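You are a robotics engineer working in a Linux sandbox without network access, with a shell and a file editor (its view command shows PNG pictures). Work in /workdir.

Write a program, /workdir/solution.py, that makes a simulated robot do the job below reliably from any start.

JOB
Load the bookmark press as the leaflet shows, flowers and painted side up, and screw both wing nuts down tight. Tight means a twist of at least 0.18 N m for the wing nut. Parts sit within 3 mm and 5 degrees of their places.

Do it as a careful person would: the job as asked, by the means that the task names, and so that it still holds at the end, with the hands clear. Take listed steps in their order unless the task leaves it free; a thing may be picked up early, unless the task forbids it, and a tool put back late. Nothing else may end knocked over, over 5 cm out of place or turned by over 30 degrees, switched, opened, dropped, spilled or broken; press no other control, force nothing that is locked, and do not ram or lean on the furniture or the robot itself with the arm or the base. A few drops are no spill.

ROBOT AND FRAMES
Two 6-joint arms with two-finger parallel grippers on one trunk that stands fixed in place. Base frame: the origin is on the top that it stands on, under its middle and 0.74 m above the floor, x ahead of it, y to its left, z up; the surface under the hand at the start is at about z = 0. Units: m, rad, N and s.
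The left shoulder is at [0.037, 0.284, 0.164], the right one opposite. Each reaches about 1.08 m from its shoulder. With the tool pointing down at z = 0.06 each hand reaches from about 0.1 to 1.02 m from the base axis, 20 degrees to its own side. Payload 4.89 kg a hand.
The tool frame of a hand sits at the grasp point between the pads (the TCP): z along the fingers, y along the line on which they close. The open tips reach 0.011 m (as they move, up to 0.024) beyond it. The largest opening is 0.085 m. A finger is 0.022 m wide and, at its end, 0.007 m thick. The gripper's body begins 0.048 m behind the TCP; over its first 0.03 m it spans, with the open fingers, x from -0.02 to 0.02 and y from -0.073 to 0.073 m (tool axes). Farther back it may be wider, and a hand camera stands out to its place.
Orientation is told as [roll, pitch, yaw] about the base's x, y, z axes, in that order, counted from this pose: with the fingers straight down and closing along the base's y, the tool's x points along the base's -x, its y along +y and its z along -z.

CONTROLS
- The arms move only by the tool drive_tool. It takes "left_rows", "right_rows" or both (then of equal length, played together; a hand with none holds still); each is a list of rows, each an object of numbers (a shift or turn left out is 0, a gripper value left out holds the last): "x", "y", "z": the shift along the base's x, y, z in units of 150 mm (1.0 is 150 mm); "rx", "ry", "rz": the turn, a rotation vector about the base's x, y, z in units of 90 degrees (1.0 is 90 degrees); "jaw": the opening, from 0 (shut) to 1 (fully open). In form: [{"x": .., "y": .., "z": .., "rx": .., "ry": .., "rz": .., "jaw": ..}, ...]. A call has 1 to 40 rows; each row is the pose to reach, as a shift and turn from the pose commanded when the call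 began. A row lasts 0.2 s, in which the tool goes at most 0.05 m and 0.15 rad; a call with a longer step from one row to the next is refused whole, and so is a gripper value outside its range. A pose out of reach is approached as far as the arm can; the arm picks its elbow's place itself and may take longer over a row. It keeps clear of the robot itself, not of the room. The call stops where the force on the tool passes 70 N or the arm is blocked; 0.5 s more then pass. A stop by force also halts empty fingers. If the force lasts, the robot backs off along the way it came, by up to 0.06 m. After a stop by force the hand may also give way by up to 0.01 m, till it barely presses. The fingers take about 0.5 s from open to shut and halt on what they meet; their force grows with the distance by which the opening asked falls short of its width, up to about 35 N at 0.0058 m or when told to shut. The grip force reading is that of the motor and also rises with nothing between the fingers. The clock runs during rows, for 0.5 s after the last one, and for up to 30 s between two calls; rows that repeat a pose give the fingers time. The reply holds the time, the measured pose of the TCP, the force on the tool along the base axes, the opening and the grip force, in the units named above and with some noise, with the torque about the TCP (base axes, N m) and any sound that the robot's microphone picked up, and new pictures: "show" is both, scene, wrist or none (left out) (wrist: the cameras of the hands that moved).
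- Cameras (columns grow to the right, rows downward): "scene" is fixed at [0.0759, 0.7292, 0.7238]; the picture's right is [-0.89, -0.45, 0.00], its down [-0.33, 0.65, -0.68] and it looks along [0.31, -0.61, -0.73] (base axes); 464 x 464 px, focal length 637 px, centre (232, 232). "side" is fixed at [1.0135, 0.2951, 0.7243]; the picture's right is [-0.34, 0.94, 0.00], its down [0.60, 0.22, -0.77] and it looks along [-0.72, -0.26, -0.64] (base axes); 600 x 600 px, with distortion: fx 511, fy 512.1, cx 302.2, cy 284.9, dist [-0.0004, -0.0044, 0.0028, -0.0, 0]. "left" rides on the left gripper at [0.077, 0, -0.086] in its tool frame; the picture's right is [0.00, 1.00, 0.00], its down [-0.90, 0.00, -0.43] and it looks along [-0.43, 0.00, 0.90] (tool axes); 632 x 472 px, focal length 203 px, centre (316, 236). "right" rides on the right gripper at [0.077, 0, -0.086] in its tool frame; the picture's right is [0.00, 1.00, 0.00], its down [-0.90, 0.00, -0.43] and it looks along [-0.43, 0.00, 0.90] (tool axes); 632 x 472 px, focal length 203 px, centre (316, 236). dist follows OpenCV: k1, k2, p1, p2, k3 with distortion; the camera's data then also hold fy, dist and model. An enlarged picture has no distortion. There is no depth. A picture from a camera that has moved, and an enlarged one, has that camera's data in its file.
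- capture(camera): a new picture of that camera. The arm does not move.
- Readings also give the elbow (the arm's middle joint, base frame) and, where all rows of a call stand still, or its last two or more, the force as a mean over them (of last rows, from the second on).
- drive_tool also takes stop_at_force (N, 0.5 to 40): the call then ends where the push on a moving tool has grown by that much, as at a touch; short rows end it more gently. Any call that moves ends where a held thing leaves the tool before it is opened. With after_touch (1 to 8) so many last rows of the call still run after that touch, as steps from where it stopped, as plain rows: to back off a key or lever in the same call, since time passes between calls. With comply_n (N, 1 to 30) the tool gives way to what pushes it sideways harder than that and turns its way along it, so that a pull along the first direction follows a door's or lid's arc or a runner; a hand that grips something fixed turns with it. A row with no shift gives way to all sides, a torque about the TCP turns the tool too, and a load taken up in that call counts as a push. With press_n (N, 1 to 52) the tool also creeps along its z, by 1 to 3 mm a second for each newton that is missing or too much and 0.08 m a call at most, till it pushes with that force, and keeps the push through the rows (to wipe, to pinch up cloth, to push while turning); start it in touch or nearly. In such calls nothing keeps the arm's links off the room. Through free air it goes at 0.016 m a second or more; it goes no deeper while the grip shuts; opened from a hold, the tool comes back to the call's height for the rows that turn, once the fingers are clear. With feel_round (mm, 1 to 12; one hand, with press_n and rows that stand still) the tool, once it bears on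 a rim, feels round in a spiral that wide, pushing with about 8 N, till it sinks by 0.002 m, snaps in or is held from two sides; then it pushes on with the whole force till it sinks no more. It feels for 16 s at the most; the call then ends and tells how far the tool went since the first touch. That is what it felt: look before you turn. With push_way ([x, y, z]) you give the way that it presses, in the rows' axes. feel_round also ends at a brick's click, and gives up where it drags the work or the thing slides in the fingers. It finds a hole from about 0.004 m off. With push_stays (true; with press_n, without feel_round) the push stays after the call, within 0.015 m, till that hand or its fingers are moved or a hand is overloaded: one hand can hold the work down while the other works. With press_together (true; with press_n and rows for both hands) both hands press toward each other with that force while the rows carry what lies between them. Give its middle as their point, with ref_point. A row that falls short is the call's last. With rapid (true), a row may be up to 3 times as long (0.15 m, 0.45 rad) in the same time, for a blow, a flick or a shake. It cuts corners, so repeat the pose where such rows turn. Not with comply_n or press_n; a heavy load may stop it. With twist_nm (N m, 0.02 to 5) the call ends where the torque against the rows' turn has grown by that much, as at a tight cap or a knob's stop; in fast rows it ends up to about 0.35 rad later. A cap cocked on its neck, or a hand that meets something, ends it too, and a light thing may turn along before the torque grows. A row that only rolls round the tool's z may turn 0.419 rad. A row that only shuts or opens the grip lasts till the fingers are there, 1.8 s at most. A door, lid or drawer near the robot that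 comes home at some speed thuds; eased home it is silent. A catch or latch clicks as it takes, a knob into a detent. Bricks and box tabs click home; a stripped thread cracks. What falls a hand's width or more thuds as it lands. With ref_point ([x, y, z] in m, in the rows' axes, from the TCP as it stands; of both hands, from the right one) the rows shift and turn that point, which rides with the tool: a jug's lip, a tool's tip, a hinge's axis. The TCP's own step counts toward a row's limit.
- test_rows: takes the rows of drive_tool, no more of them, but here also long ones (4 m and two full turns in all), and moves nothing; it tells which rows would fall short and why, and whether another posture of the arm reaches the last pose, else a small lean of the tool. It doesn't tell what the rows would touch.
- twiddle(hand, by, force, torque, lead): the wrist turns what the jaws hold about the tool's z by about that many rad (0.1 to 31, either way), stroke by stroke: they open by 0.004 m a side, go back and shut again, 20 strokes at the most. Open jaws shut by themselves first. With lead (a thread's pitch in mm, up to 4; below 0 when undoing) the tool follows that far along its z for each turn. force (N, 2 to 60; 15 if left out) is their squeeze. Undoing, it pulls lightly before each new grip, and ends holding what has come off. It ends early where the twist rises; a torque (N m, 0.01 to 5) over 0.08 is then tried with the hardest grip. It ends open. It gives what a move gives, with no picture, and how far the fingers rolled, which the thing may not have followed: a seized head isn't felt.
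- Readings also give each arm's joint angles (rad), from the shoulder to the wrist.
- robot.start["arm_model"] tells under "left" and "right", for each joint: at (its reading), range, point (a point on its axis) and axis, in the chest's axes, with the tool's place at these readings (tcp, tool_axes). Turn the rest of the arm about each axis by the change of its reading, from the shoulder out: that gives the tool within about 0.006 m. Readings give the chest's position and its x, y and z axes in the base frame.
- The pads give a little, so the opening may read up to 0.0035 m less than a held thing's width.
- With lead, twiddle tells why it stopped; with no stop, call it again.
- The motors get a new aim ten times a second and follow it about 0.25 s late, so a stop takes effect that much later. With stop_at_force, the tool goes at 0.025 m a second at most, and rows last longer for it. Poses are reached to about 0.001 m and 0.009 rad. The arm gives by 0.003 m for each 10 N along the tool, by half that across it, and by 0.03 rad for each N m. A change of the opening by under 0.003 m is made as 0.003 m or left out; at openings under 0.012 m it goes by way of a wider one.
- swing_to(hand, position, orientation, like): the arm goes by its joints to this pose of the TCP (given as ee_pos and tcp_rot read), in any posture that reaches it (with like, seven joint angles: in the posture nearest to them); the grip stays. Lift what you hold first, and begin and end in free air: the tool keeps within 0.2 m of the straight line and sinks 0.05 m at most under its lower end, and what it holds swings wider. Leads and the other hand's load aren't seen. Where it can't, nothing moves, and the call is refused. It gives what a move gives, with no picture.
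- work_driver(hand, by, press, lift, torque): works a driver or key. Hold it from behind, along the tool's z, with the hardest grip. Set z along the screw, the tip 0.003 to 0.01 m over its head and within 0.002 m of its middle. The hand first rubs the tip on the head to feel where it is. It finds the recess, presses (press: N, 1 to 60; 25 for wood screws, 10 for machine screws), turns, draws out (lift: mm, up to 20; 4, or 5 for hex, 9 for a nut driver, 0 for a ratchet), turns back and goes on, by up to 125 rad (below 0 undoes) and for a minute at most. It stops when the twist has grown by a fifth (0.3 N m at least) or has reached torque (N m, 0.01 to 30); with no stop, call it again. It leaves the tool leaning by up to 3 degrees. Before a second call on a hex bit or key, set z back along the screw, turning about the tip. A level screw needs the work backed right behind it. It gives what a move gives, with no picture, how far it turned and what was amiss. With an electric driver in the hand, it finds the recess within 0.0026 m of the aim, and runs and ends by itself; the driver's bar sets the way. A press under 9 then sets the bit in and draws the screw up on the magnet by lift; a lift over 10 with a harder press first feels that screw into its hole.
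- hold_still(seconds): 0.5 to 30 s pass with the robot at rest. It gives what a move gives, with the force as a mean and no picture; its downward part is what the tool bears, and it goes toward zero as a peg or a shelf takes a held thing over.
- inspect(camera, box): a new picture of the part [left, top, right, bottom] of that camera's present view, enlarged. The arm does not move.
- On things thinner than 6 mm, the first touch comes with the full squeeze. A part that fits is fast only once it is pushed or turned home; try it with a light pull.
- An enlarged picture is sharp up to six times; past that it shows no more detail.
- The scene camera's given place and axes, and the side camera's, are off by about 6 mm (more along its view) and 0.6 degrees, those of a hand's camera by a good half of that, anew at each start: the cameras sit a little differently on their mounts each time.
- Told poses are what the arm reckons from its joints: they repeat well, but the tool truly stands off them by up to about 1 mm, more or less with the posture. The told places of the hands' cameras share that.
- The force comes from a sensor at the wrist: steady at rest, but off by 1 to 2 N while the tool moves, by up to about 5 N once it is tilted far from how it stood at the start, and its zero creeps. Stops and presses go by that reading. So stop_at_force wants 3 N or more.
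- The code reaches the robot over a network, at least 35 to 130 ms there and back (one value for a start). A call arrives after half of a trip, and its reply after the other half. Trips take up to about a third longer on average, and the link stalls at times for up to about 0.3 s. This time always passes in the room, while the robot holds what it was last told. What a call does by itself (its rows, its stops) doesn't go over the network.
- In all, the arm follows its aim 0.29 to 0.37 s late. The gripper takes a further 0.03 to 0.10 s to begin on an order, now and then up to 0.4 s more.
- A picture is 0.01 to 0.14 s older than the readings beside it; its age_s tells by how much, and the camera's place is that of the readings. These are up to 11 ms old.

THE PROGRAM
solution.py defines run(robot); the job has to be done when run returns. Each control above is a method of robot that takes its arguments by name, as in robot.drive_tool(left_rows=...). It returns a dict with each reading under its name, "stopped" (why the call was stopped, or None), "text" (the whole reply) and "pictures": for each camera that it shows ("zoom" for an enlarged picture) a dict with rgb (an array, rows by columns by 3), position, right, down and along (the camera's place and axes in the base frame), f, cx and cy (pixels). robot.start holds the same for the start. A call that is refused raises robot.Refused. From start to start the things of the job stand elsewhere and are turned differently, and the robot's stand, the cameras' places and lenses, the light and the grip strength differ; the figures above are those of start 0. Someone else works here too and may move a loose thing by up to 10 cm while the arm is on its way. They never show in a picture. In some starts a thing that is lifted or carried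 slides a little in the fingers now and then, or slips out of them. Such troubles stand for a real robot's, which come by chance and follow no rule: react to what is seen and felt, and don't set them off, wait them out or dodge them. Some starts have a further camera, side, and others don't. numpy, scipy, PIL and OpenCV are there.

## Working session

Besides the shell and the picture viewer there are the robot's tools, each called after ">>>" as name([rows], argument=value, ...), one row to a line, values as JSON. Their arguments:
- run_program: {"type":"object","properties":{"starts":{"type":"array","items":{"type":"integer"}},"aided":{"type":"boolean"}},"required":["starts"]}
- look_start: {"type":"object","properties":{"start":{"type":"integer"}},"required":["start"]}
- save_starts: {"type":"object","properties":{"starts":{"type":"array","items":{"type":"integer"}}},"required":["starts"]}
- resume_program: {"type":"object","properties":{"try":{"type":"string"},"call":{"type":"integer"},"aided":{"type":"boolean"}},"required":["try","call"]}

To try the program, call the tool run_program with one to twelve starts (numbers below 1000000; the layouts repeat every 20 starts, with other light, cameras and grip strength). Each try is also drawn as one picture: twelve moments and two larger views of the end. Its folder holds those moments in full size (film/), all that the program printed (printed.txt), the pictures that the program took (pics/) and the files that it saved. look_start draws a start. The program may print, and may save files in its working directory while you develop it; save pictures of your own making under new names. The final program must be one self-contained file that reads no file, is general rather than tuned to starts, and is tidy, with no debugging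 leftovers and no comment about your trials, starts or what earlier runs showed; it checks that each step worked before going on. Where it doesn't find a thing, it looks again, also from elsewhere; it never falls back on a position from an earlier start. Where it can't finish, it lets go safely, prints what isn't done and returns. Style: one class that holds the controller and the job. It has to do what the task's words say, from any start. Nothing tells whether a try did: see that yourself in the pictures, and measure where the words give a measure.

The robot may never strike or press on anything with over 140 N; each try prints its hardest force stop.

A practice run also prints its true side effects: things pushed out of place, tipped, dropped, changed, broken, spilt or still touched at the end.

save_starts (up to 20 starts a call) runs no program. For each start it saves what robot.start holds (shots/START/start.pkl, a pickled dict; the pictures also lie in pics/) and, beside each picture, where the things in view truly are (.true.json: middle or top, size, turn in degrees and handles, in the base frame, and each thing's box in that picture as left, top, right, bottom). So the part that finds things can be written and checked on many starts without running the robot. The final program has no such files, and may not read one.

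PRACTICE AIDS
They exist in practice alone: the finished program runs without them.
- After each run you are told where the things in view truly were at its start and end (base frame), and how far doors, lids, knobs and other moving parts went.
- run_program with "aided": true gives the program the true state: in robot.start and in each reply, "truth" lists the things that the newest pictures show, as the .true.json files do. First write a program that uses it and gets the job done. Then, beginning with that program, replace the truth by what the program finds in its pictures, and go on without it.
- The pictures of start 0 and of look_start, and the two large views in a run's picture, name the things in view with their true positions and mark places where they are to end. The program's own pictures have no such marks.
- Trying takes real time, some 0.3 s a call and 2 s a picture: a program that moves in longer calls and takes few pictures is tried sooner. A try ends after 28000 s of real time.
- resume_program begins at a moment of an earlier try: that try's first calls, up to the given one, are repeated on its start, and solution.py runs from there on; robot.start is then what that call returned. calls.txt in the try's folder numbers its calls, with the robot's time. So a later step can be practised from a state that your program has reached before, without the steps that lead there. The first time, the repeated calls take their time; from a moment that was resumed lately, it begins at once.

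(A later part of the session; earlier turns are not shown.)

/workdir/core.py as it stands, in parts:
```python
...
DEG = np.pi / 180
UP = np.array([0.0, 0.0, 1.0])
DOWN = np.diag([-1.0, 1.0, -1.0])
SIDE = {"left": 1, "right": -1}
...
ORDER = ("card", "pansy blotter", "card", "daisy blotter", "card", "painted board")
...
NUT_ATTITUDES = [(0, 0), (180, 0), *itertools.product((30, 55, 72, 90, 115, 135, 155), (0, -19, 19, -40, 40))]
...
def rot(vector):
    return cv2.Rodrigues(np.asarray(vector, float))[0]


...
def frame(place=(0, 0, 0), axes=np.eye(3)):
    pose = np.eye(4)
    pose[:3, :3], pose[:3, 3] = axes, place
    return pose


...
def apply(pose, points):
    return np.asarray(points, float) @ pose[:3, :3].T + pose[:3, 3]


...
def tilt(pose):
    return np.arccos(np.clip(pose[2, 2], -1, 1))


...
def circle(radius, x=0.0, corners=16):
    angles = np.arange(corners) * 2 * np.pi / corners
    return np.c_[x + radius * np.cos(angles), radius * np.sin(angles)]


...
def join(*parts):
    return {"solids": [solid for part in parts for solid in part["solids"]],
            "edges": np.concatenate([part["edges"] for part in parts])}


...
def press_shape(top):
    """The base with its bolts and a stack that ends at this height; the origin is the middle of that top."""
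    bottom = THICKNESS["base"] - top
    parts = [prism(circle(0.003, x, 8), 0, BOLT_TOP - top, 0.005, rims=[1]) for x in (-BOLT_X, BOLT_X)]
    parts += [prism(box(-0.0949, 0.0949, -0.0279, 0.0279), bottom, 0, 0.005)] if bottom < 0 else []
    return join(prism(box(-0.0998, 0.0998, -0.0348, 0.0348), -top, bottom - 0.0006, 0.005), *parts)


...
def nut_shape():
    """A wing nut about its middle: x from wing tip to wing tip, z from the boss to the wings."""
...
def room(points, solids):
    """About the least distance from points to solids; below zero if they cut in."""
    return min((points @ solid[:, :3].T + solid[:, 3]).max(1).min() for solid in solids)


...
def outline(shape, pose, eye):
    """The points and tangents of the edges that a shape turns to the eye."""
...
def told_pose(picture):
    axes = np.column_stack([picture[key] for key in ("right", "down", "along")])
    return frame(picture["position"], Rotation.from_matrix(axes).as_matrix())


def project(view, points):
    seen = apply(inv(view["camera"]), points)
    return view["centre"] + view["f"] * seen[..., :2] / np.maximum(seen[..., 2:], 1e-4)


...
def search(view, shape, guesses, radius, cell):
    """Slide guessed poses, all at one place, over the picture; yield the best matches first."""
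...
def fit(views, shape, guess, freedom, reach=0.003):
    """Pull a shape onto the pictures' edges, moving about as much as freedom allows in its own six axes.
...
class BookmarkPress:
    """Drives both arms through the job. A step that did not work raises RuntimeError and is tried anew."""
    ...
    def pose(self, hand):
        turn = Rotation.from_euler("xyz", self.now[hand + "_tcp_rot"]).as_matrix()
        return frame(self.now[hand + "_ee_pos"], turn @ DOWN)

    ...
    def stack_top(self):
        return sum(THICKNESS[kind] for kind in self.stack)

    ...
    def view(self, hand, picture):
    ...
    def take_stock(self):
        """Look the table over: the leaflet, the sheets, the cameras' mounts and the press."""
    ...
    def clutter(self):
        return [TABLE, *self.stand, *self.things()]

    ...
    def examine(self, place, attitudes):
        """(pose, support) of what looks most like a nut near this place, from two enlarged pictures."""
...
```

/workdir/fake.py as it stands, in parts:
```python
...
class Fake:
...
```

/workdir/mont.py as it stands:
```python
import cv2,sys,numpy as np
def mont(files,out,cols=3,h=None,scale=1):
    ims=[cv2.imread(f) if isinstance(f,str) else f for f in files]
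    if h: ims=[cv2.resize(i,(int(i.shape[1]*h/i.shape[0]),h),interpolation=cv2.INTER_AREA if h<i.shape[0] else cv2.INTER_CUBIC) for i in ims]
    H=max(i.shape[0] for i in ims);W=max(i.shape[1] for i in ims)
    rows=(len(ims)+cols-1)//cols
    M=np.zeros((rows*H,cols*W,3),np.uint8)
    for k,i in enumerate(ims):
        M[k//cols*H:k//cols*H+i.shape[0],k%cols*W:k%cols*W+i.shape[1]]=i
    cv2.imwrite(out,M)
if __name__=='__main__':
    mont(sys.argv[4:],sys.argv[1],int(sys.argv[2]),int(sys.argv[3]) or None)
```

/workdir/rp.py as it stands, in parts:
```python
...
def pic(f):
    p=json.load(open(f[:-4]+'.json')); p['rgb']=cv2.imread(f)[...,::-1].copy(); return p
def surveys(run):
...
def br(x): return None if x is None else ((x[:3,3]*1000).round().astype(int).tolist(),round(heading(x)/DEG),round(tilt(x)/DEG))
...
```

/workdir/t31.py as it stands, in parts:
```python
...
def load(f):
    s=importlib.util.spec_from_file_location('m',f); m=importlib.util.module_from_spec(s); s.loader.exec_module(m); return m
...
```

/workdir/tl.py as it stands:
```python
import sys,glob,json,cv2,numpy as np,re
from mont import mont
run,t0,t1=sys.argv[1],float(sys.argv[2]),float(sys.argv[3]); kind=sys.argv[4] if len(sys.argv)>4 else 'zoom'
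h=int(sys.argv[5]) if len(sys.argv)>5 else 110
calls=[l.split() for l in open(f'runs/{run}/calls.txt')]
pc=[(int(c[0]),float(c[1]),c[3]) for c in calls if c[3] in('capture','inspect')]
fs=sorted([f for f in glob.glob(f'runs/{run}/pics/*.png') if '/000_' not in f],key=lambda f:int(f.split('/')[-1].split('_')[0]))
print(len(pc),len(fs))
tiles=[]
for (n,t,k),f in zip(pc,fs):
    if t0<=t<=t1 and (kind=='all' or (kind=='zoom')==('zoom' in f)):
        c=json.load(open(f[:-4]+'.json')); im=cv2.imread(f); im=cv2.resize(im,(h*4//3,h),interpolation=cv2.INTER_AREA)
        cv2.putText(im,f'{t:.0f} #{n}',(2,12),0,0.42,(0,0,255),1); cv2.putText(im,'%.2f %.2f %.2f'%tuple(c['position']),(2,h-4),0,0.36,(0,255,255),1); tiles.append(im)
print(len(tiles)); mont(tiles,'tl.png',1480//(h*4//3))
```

```bash
cd /workdir && cat > t32.py <<'E'
"""replay: stock from the survey pictures, then every pair of nut zooms"""
import json,glob,sys,time
from rp import *
run=sys.argv[1]; want=[float(a) for a in sys.argv[2:]]
b,S=surveys(run)
b.survey=lambda hand,st:S[hand]; b.recheck_press=lambda h:None
b.take_stock()
told={h:inv(BookmarkPress(Fake(0)).pose(h))@told_pose(b.robot.start['pictures'][h]) for h in SIDE}
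b.places={k:[] for k in ORDER}; b.stack=['base',*ORDER]; b.shapes['press']=press_shape(b.stack_top())
print('boards',[br(x) for x in b.boards.values()],'mount',[((inv(told[h])@b.mount[h])[:3,3]*1000).round(1) for h in SIDE])
calls=[l.split() for l in open(f'runs/{run}/calls.txt')]
pc=[(int(c[0]),float(c[1]),c[3]) for c in calls if c[3] in('capture','inspect')]
fs=sorted([f for f in glob.glob(f'runs/{run}/pics/*.png') if '/000_' not in f],key=lambda f:int(f.split('/')[-1].split('_')[0]))
def mk(f,hand):
    p=pic(f); tool=told_pose(p)@inv(told[hand])
    b.now[hand+'_ee_pos']=tool[:3,3]; b.now[hand+'_tcp_rot']=Rotation.from_matrix(tool[:3,:3]@DOWN).as_euler('xyz'); b.now[hand+'_grip_width']=0.085
    return b.view(hand,p)
out=[]
for t0 in want:
    i=min((i for i in range(len(pc)) if pc[i][2]=='inspect'),key=lambda i:abs(pc[i][1]-t0))
    hand='left' if 'left' in fs[i-1] else 'right'
    views=[mk(fs[j-1],hand) for j in (i,i+2)]
    zooms=[]
    for j,v in zip((i,i+2),views):
        z=mk(fs[j],hand); zooms.append(dict(z,image=cv2.GaussianBlur(z['image'],(0,0),0.8),solids=v['solids']))
    eyes=[z['camera'][:3,3] for z in zooms]
    rays=np.column_stack([z['camera'][:3,:3]@np.r_[(np.array(z['image'].shape[1::-1])/2-z['centre'])/z['f'],1] for z in zooms])
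    L=np.linalg.lstsq(rays*[1,-1],eyes[1]-eyes[0],rcond=None)[0]; place=(sum(eyes)+rays@L)/2
    it=iter(zooms); b.look_twice=lambda p:iter(views); b.magnify=lambda *a:next(it)
    nut,s=b.examine(place,NUT_ATTITUDES)
    af=room(apply(nut,b.nut['edges'][:,0]),b.clutter())
    print(t0,hand,'place',(place*1000).round(),'nut',br(nut),'support %.3f afloat %.4f'%(s,af),'board',br(b.boards[hand]))
    out.append((t0,zooms,place,nut))
    for k,z in enumerate(zooms):
        im=np.clip(z['image'][...,::-1],0,255).astype(np.uint8).copy(); X,_=outline(b.nut,nut,z['camera'][:3,3])
        for u in project(z,X): cv2.circle(im,tuple(np.round(u).astype(int)),1,(0,255,0),-1)
        c=project(z,nut[:3,3]).astype(int); c=np.clip(c,110,[im.shape[1]-110,im.shape[0]-110])
        cv2.imwrite(f'z_{run[-3:]}_{t0:04.0f}_{k}.png',im[c[1]-110:c[1]+110,c[0]-110:c[0]+110])
pickle.dump((out,b.clutter()),open(f'z_{run[-3:]}.pkl','wb'))
E
rm -f z_9*.png; (python3 t32.py 085_start933 600 691 1088 1257 1350 1407 > a.txt 2>&1 &); python3 t32.py 085_start936 592 647 704 978; sleep 6; cat a.txt; python3 -c "
import glob,cv2
from mont import mont
mont([cv2.imread(f) for f in sorted(glob.glob('z_9*.png'))],'tl.png',6)"
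```

```text
boards [([312, 383, 0], -4, 0), ([304, -182, 0], 14, 0)] mount [array([ 1.9,  0.8, -2.8]), array([2.5, 1.5, 2.9])]
592.0 left place [311. 468.  14.] nut ([316, 468, 18], 89, 2) support 0.488 afloat -0.0002 board ([312, 383, 0], -4, 0)
647.0 left place [315. 474.   5.] nut ([316, 468, 18], 90, 2) support 0.509 afloat -0.0003 board ([312, 383, 0], -4, 0)
704.0 right place [ 317. -267.   13.] nut ([322, -266, 18], 7, 0) support 0.558 afloat -0.0002 board ([304, -182, 0], 14, 0)
978.0 left place [314. 474.   6.] nut ([316, 468, 19], 90, 1) support 0.481 afloat 0.0006 board ([312, 383, 0], -4, 0)
boards [([377, 345, 0], -1, 0), ([335, -238, 0], 20, 0)] mount [array([-2.2,  0.1, -4.8]), array([-3.6,  2.5,  4.2])]
600.0 right place [ 356. -320.   12.] nut ([360, -320, 18], 108, 2) support 0.570 afloat 0.0002 board ([335, -237, 0], 20, 0)
691.0 right place [ 378. -360.    5.] nut ([379, -361, 10], 108, 5) support 0.423 afloat -0.0019 board ([335, -237, 0], 20, 0)
1088.0 right place [ 378. -361.    7.] nut ([379, -361, 10], 109, 9) support 0.440 afloat -0.0011 board ([335, -238, 0], 20, 0)
1257.0 right place [ 378. -361.    7.] nut ([379, -361, 11], 108, 8) support 0.414 afloat -0.0007 board ([335, -238, 0], 20, 0)
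1350.0 right place [ 379. -362.    3.] nut ([377, -357, 2], -173, 154) support 0.386 afloat -0.0087 board ([335, -237, 0], 20, 0)
1407.0 right place [ 378. -361.    6.] nut ([379, -361, 11], 108, 9) support 0.423 afloat -0.0011 board ([335, -238, 0], 20, 0)
```

View /workdir/tl.png

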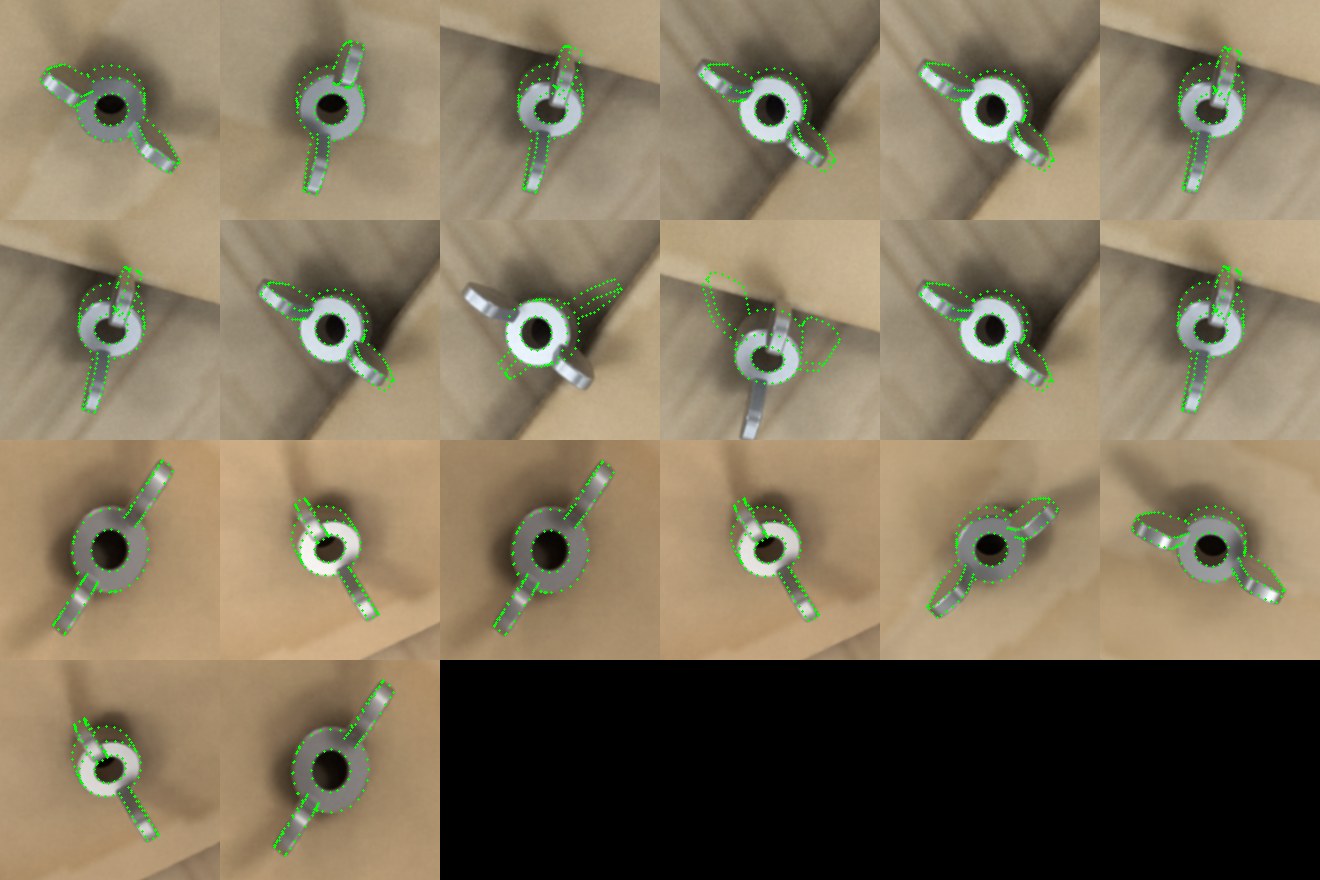

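```bash
cd /workdir && sed -n 555,606p runs/085_start936/calls.txt | awk '{printf "%s:%s:%s  ",$1,$2,substr($4,1,5)}'; echo; echo; sed -n 808,1000p runs/085_start936/calls.txt | grep -v test_rows| awk '{printf "%s:%s:%s  ",$1,$2,substr($4,1,5)}' | cut -c1-1800; echo; python3 tl.py 085_start936 1000 1130 zoom 110; cp tl.png tl936.png; python3 tl.py 085_start933 1497 1700 zoom 110; python3 -c "
import cv2,numpy as np
a,b=cv2.imread('tl936.png'),cv2.imread('tl.png'); w=max(a.shape[1],b.shape[1])
cv2.imwrite('tl.png',np.vstack([np.pad(x,((0,6),(0,w-x.shape[1]),(0,0))) for x in (a,b)]))"
```

```text
555:573.2:inspe  556:573.5:test_  557:580.2:drive  558:583.0:drive  559:584.4:drive  560:585.9:drive  561:587.3:drive  562:587.4:test_  563:591.7:drive  564:591.7:captu  565:591.8:inspe  566:592.8:test_  567:596.7:drive  568:596.8:captu  569:596.8:inspe  570:599.7:drive  571:599.8:test_  572:602.3:drive  573:602.4:captu  574:602.4:test_  575:604.5:drive  576:604.6:captu  577:604.7:test_  578:608.6:drive  579:608.6:captu  580:608.8:test_  581:615.5:drive  582:615.5:captu  583:615.6:test_  584:619.5:drive  585:620.7:drive  586:620.7:test_  587:623.2:drive  588:623.3:captu  589:623.4:test_  590:625.5:drive  591:625.5:captu  592:625.6:test_  593:629.6:drive  594:629.6:captu  595:629.7:test_  596:636.4:drive  597:636.5:captu  598:639.2:test_  599:643.1:drive  600:644.3:drive  601:644.3:test_  602:647.1:drive  603:647.1:captu  604:647.2:inspe  605:648.2:test_  606:652.2:drive  

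809:978.0:drive  810:978.0:captu  811:978.1:inspe  813:982.9:drive  814:983.0:captu  815:983.0:inspe  816:985.7:drive  818:987.0:drive  819:987.1:captu  820:987.1:inspe  822:991.8:drive  823:991.9:captu  824:991.9:inspe  826:995.6:drive  827:996.7:drive  829:999.5:drive  830:999.6:captu  831:999.6:inspe  833:1004.5:drive  834:1004.5:captu  835:1004.6:inspe  837:1008.8:drive  838:1009.9:drive  840:1013.1:drive  841:1013.2:captu  842:1013.2:inspe  844:1018.0:drive  845:1018.1:captu  846:1018.2:inspe  848:1021.7:drive  849:1024.8:drive  850:1024.8:captu  851:1024.9:inspe  852:1026.1:drive  853:1027.2:drive  854:1028.4:drive  855:1029.5:drive  856:1032.6:drive  857:1035.7:drive  858:1037.0:drive  859:1037.0:captu  860:1037.1:inspe  863:1040.9:drive  864:1040.9:captu  865:1041.0:inspe  866:1041.2:inspe  867:1042.3:drive  868:1043.5:drive  869:1044.6:drive  870:1045.7:drive  871:1048.3:drive  872:1053.0:drive  873:1054.2:drive  874:1055.5:drive  875:1056.6:drive  876:1058.0:drive  878:1059.9:drive  879:1060.0:captu  880:1060.1:inspe  882:1064.3:drive  883:1064.4:captu  884:1064.5:inspe  886:1066.7:drive  888:1069.5:drive  889:1070.6:drive  890:1071.7:drive  891:1072.9:drive  892:1074.0:drive  893:1077.1:drive  894:1078.7:drive  895:1080.6:drive  896:1082.1:drive  897:1084.4:drive  898:1085.8:drive  899:1088.7:drive  900:1090.0:drive  901:1092.4:drive  902:1093.7:drive  903:1096.6:drive  904:1098.1:drive  905:1100.5:drive  906:1102.0:drive  907:1105.7:drive  908:1107.1:drive  909:1109.4:drive  910:1110.9:drive  911:1113.8:drive  912:1115.2:drive  913:1117.5:drive  914:1119.0:drive  915:1123.9:drive  916:1125.3:drive  917:1127.6:drive  918:1129.1:drive  919:1133.6:drive  920:1135.0:drive  921:1137.3:drive  922:1138.9:drive  923:1142.6:drive  924:1143.9:drive  925:1146.2:drive  

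226 226
9
376 376
15
```

View /workdir/tl.png

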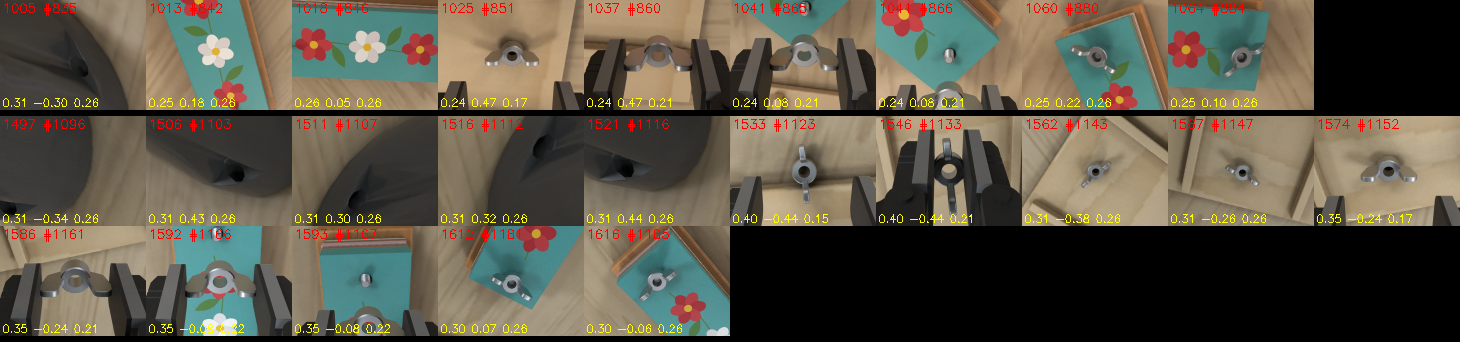

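```bash
cd /workdir && cat > t33.py <<'E'
import sys,pickle,time
from rp import *
out,clutter=pickle.load(open(f'z_{sys.argv[1]}.pkl','rb')); N=nut_shape()
def guesses_for(place,att): return [frame(place, rot(UP * yaw * DEG) @ rot([slope * DEG, 0, 0]) @ rot(UP * roll * DEG)) for slope, roll in att for yaw in range(0, 360 if slope % 180 else 180, 12)]
F=(0.005,)*3+(0.2,)*3
def sight(z,place,att,n,k):
    fits=[fit([z],N,m,F,0.0015) for m in itertools.islice(search(z,N,guesses_for(place,att),0.02,0.0007),n)]
    return [p for p,_ in sorted(fits,key=lambda r:-r[1])[:k]]
def join2(zooms,S):
    starts,eyes=[],[z['camera'][:3,3] for z in zooms]
    for pair in itertools.product(*S):
        rays = np.column_stack([pose[:3, 3] - eye for pose, eye in zip(pair, eyes)])
        lengths = np.linalg.lstsq(rays * [1, -1], eyes[1] - eyes[0], rcond=None)[0]
        starts += [frame((sum(eyes) + rays @ lengths) / 2, pose[:3, :3]) for pose in pair]
    return max((fit(zooms,N,s,F,0.0015) for s in starts),key=lambda r:r[1],default=(None,0))
rng=np.random.default_rng(0)
ref={'933':np.array([.379,-.361,.01])}
for t0,zooms,place,nut in out:
    if t0 in (600,704): continue
    true=ref.get(sys.argv[1],nut[:3,3]); line=[]
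    for k in range(4):
        p=true+np.r_[rng.normal(0,0.003,2),rng.choice([-0.001,-0.008,0])]
        a=join2(zooms,[sight(z,p,NUT_ATTITUDES,16,4) for z in zooms]); u=join2(zooms,[sight(z,p,NUT_ATTITUDES[:1],3,2) for z in zooms])
        line.append(' | '.join('%.2f t%d af%.1f'%(s,tilt(q)/DEG,1000*room(apply(q,N['edges'][:,0]),clutter)) if q is not None else 'none' for q,s in (a,u)))
    print(t0,' ;; '.join(line),flush=True)
E
(timeout 100 python3 t33.py 933 > a.txt 2>&1 &); timeout 100 python3 t33.py 936; sleep 20; cat a.txt
```

```text
592.0 0.51 t2 af-0.0 | 0.48 t0 af-0.2 ;; 0.46 t175 af-4.5 | 0.46 t1 af0.1 ;; 0.45 t176 af-4.2 | 0.39 t6 af-0.3 ;; 0.47 t1 af0.1 | 0.43 t1 af-0.2
647.0 0.50 t2 af-0.3 | 0.50 t2 af-0.3 ;; 0.51 t2 af-0.3 | 0.51 t2 af-0.3 ;; 0.51 t2 af-0.3 | 0.51 t2 af-0.3 ;; 0.51 t2 af-0.3 | 0.51 t2 af-0.3
978.0 0.46 t175 af-4.5 | 0.44 t1 af0.5 ;; 0.40 t176 af-4.3 | 0.39 t5 af0.4 ;; 0.46 t0 af0.6 | 0.47 t0 af0.6 ;; 0.47 t1 af0.6 | 0.47 t1 af0.6
691.0 0.42 t2 af-2.3 | 0.42 t2 af-2.3 ;; 0.42 t4 af-2.1 | 0.42 t4 af-2.1 ;; 0.42 t1 af-2.5 | 0.42 t1 af-2.5 ;; 0.42 t5 af-2.0 | 0.42 t5 af-2.0
1088.0 0.44 t9 af-1.2 | 0.44 t9 af-1.2 ;; 0.43 t8 af-1.2 | 0.43 t8 af-1.2 ;; 0.39 t0 af-2.1 | 0.39 t0 af-2.1 ;; 0.44 t8 af-1.2 | 0.44 t8 af-1.2
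1257.0 0.42 t8 af-0.7 | 0.42 t8 af-0.7 ;; 0.41 t7 af-0.7 | 0.41 t7 af-0.7 ;; 0.41 t7 af-0.9 | 0.42 t7 af-0.6 ;; 0.40 t10 af-0.3 | 0.40 t10 af-0.3
1350.0 0.41 t8 af-1.7 | 0.41 t7 af-1.9 ;; 0.42 t9 af-1.6 | 0.42 t9 af-1.6 ;; 0.39 t6 af-2.1 | 0.39 t0 af-2.5 ;; 0.39 t175 af-7.2 | 0.39 t1 af-2.5
```

```bash
cd /workdir && cmp solution.py v/core_084.py && cmp solution.py core.py && echo same; awk 'length>120' solution.py | wc -l; grep -n "open(\|truth\|pickle\|import " solution.py; grep -n -i "start [0-9]\|trial\|debug\|todo" solution.py; python3 -m pyflakes solution.py 2>&1 | head; cat > t34.py <<'E'
import cv2,numpy as np,subprocess
rows=[]
for s in (930,932,934,938,935,931,937):
    calls=[l.split() for l in open(f'runs/085_start{s}/calls.txt')]
    # times of single zooms (nut looks) and of zoom-free capture pairs
    seq=''.join({'capture':'c','inspect':'i'}.get(c[3],'') for c in calls)
    print(s,len(calls),seq[14:])
E
python3 t34.py; for s in 932 934; do python3 tl.py 085_start$s 440 1100 zoom 70 >/dev/null; cp tl.png tl$s.png; done; python3 tl.py 085_start938 100 330 cap 105 > /dev/null; cp tl.png tl938.png;  python3 tl.py 085_start930 100 300 cap 105 >/dev/null; python3 -c "
import cv2,numpy as np
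L=[cv2.imread(f) for f in ('tl932.png','tl934.png','tl938.png','tl.png')]; w=max(a.shape[1] for a in L)
cv2.imwrite('tl.png',np.vstack([np.pad(x,((0,10),(0,w-x.shape[1]),(0,0)),constant_values=255) for x in L]))"
```

```text
same
0
6:import contextlib
7:import functools
8:import itertools
10:import cv2
11:import numpy as np
12:from numpy.linalg import inv, norm
13:from scipy.optimize import least_squares
14:from scipy.spatial.transform import Rotation
python3.13: No module named pyflakes
930 810 cccccciiiiciiciciicccciiiiciiciciicccciiiiciiciciicccciiiiciiciciicccciiiiciiciciiccccccciiiiciiciciiccccccccciciciciciciciciciiciciciciccccccccccciciciciciciciciciiciciciciciicicicicicicicici
932 839 cccccciiiiciiciciicccciiiiciiciciicccciiiiciiciciicccciiiiciiciciicccciiiiciiciciicccciiiiciiciciiccccccccciciciciciccccccccciciciciciciciciciiciciciciccccccccciciciciciciciciciciciciciciciicicicicicicicici
934 856 cccccciiiiciiciciicccciiiiciiciciicccciiiiciiciciicccciiiiciiciciicccciiiiciiciciicccciiiiciiciciiccccccccciciciciciciciciciiciciccciciciciccccccccciciciciciciciciciciciciicicicicicicicccici
938 883 ccccccccciiiiciiciciicccciiiiciiciciicccciiiiciiciciicccciiiiciiciciicccciiiiciiciciicccciiiiciiciciiccccccccciciciciciciciciciiciciciciccccccccciciciciciciciciciciciciciciccccccccciciciciciicicicicicicicici
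935 796 cccccciiiiciiciciicccciiiiciiciciicccciiiiciiciciicccciiiiciiciciicccciiiiciiciciicccciiiiciiciciiccccccccciciciciciciciciciiciciciciccccccccccciciciciciciccccccccciciciciciciciicicicicicicicici
931 775 cccccciiiiciiciciicccciiiiciiciciicccciiiiciiciciicccciiiiciiciciicccciiiiciiciciicccciiiiciiciciiccccccccciciciciciciciciciiciciciciccccccccciciciciciciciciciciciicicicicicicicccici
937 779 cccccciiiiciiciciicccciiiiciiciciicccciiiiciiciciicccciiiiciiciciicccciiiiciiciciicccciiiiciiciciiccccccccciciciciciciciciciiciciciciccccccccccciciciciciciciciciciciicicicicicicicccici
```

View /workdir/tl.png

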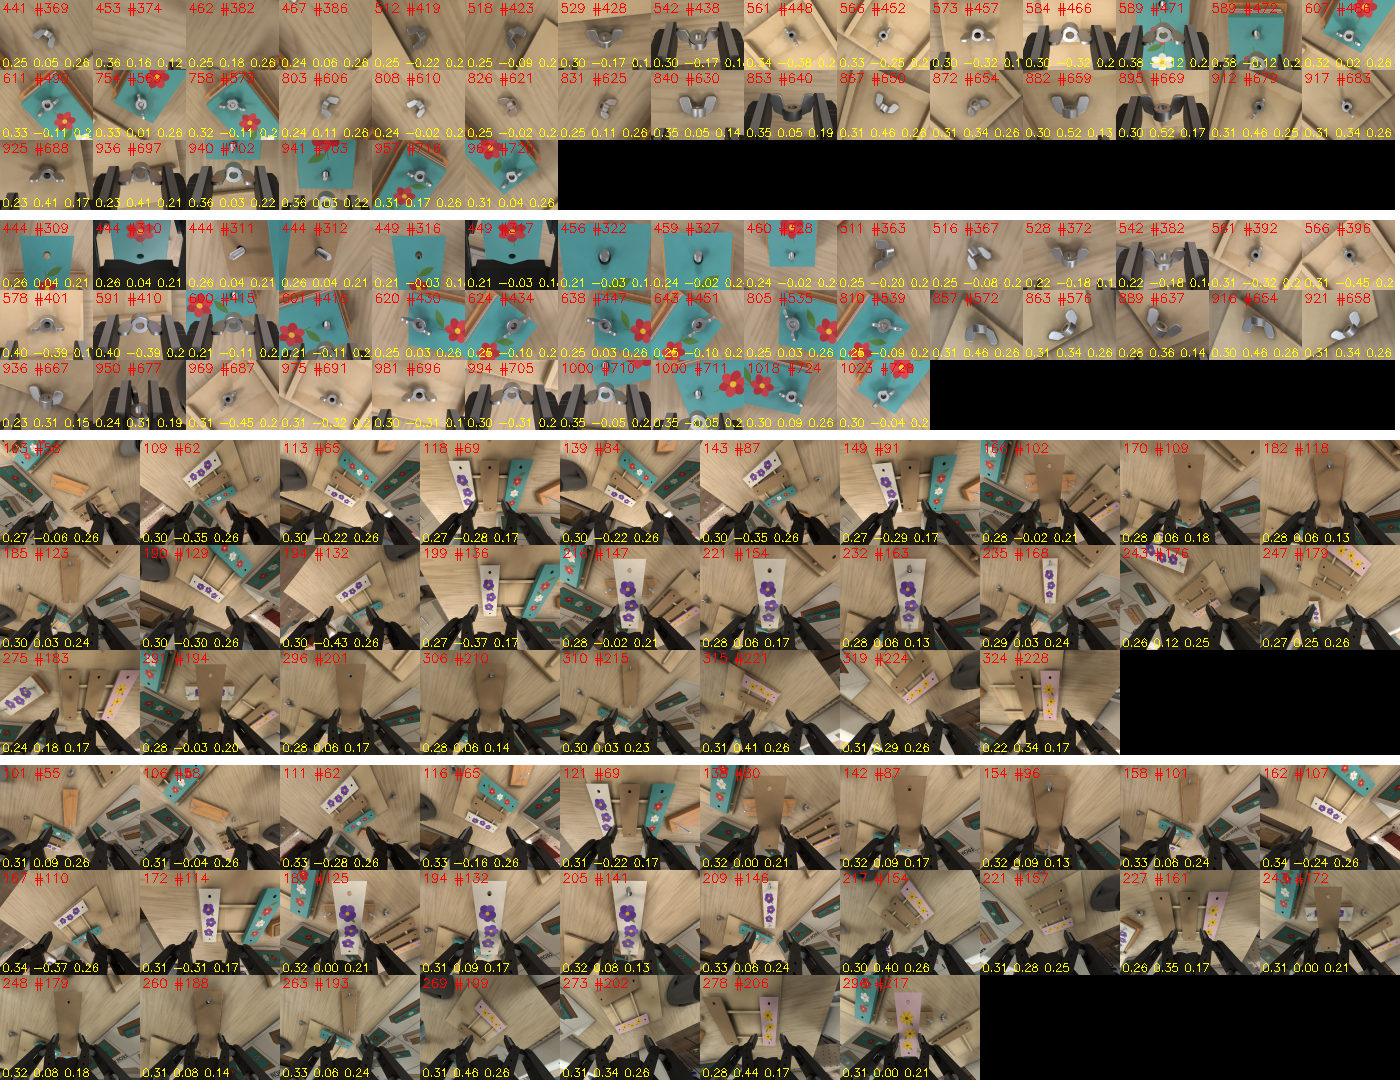

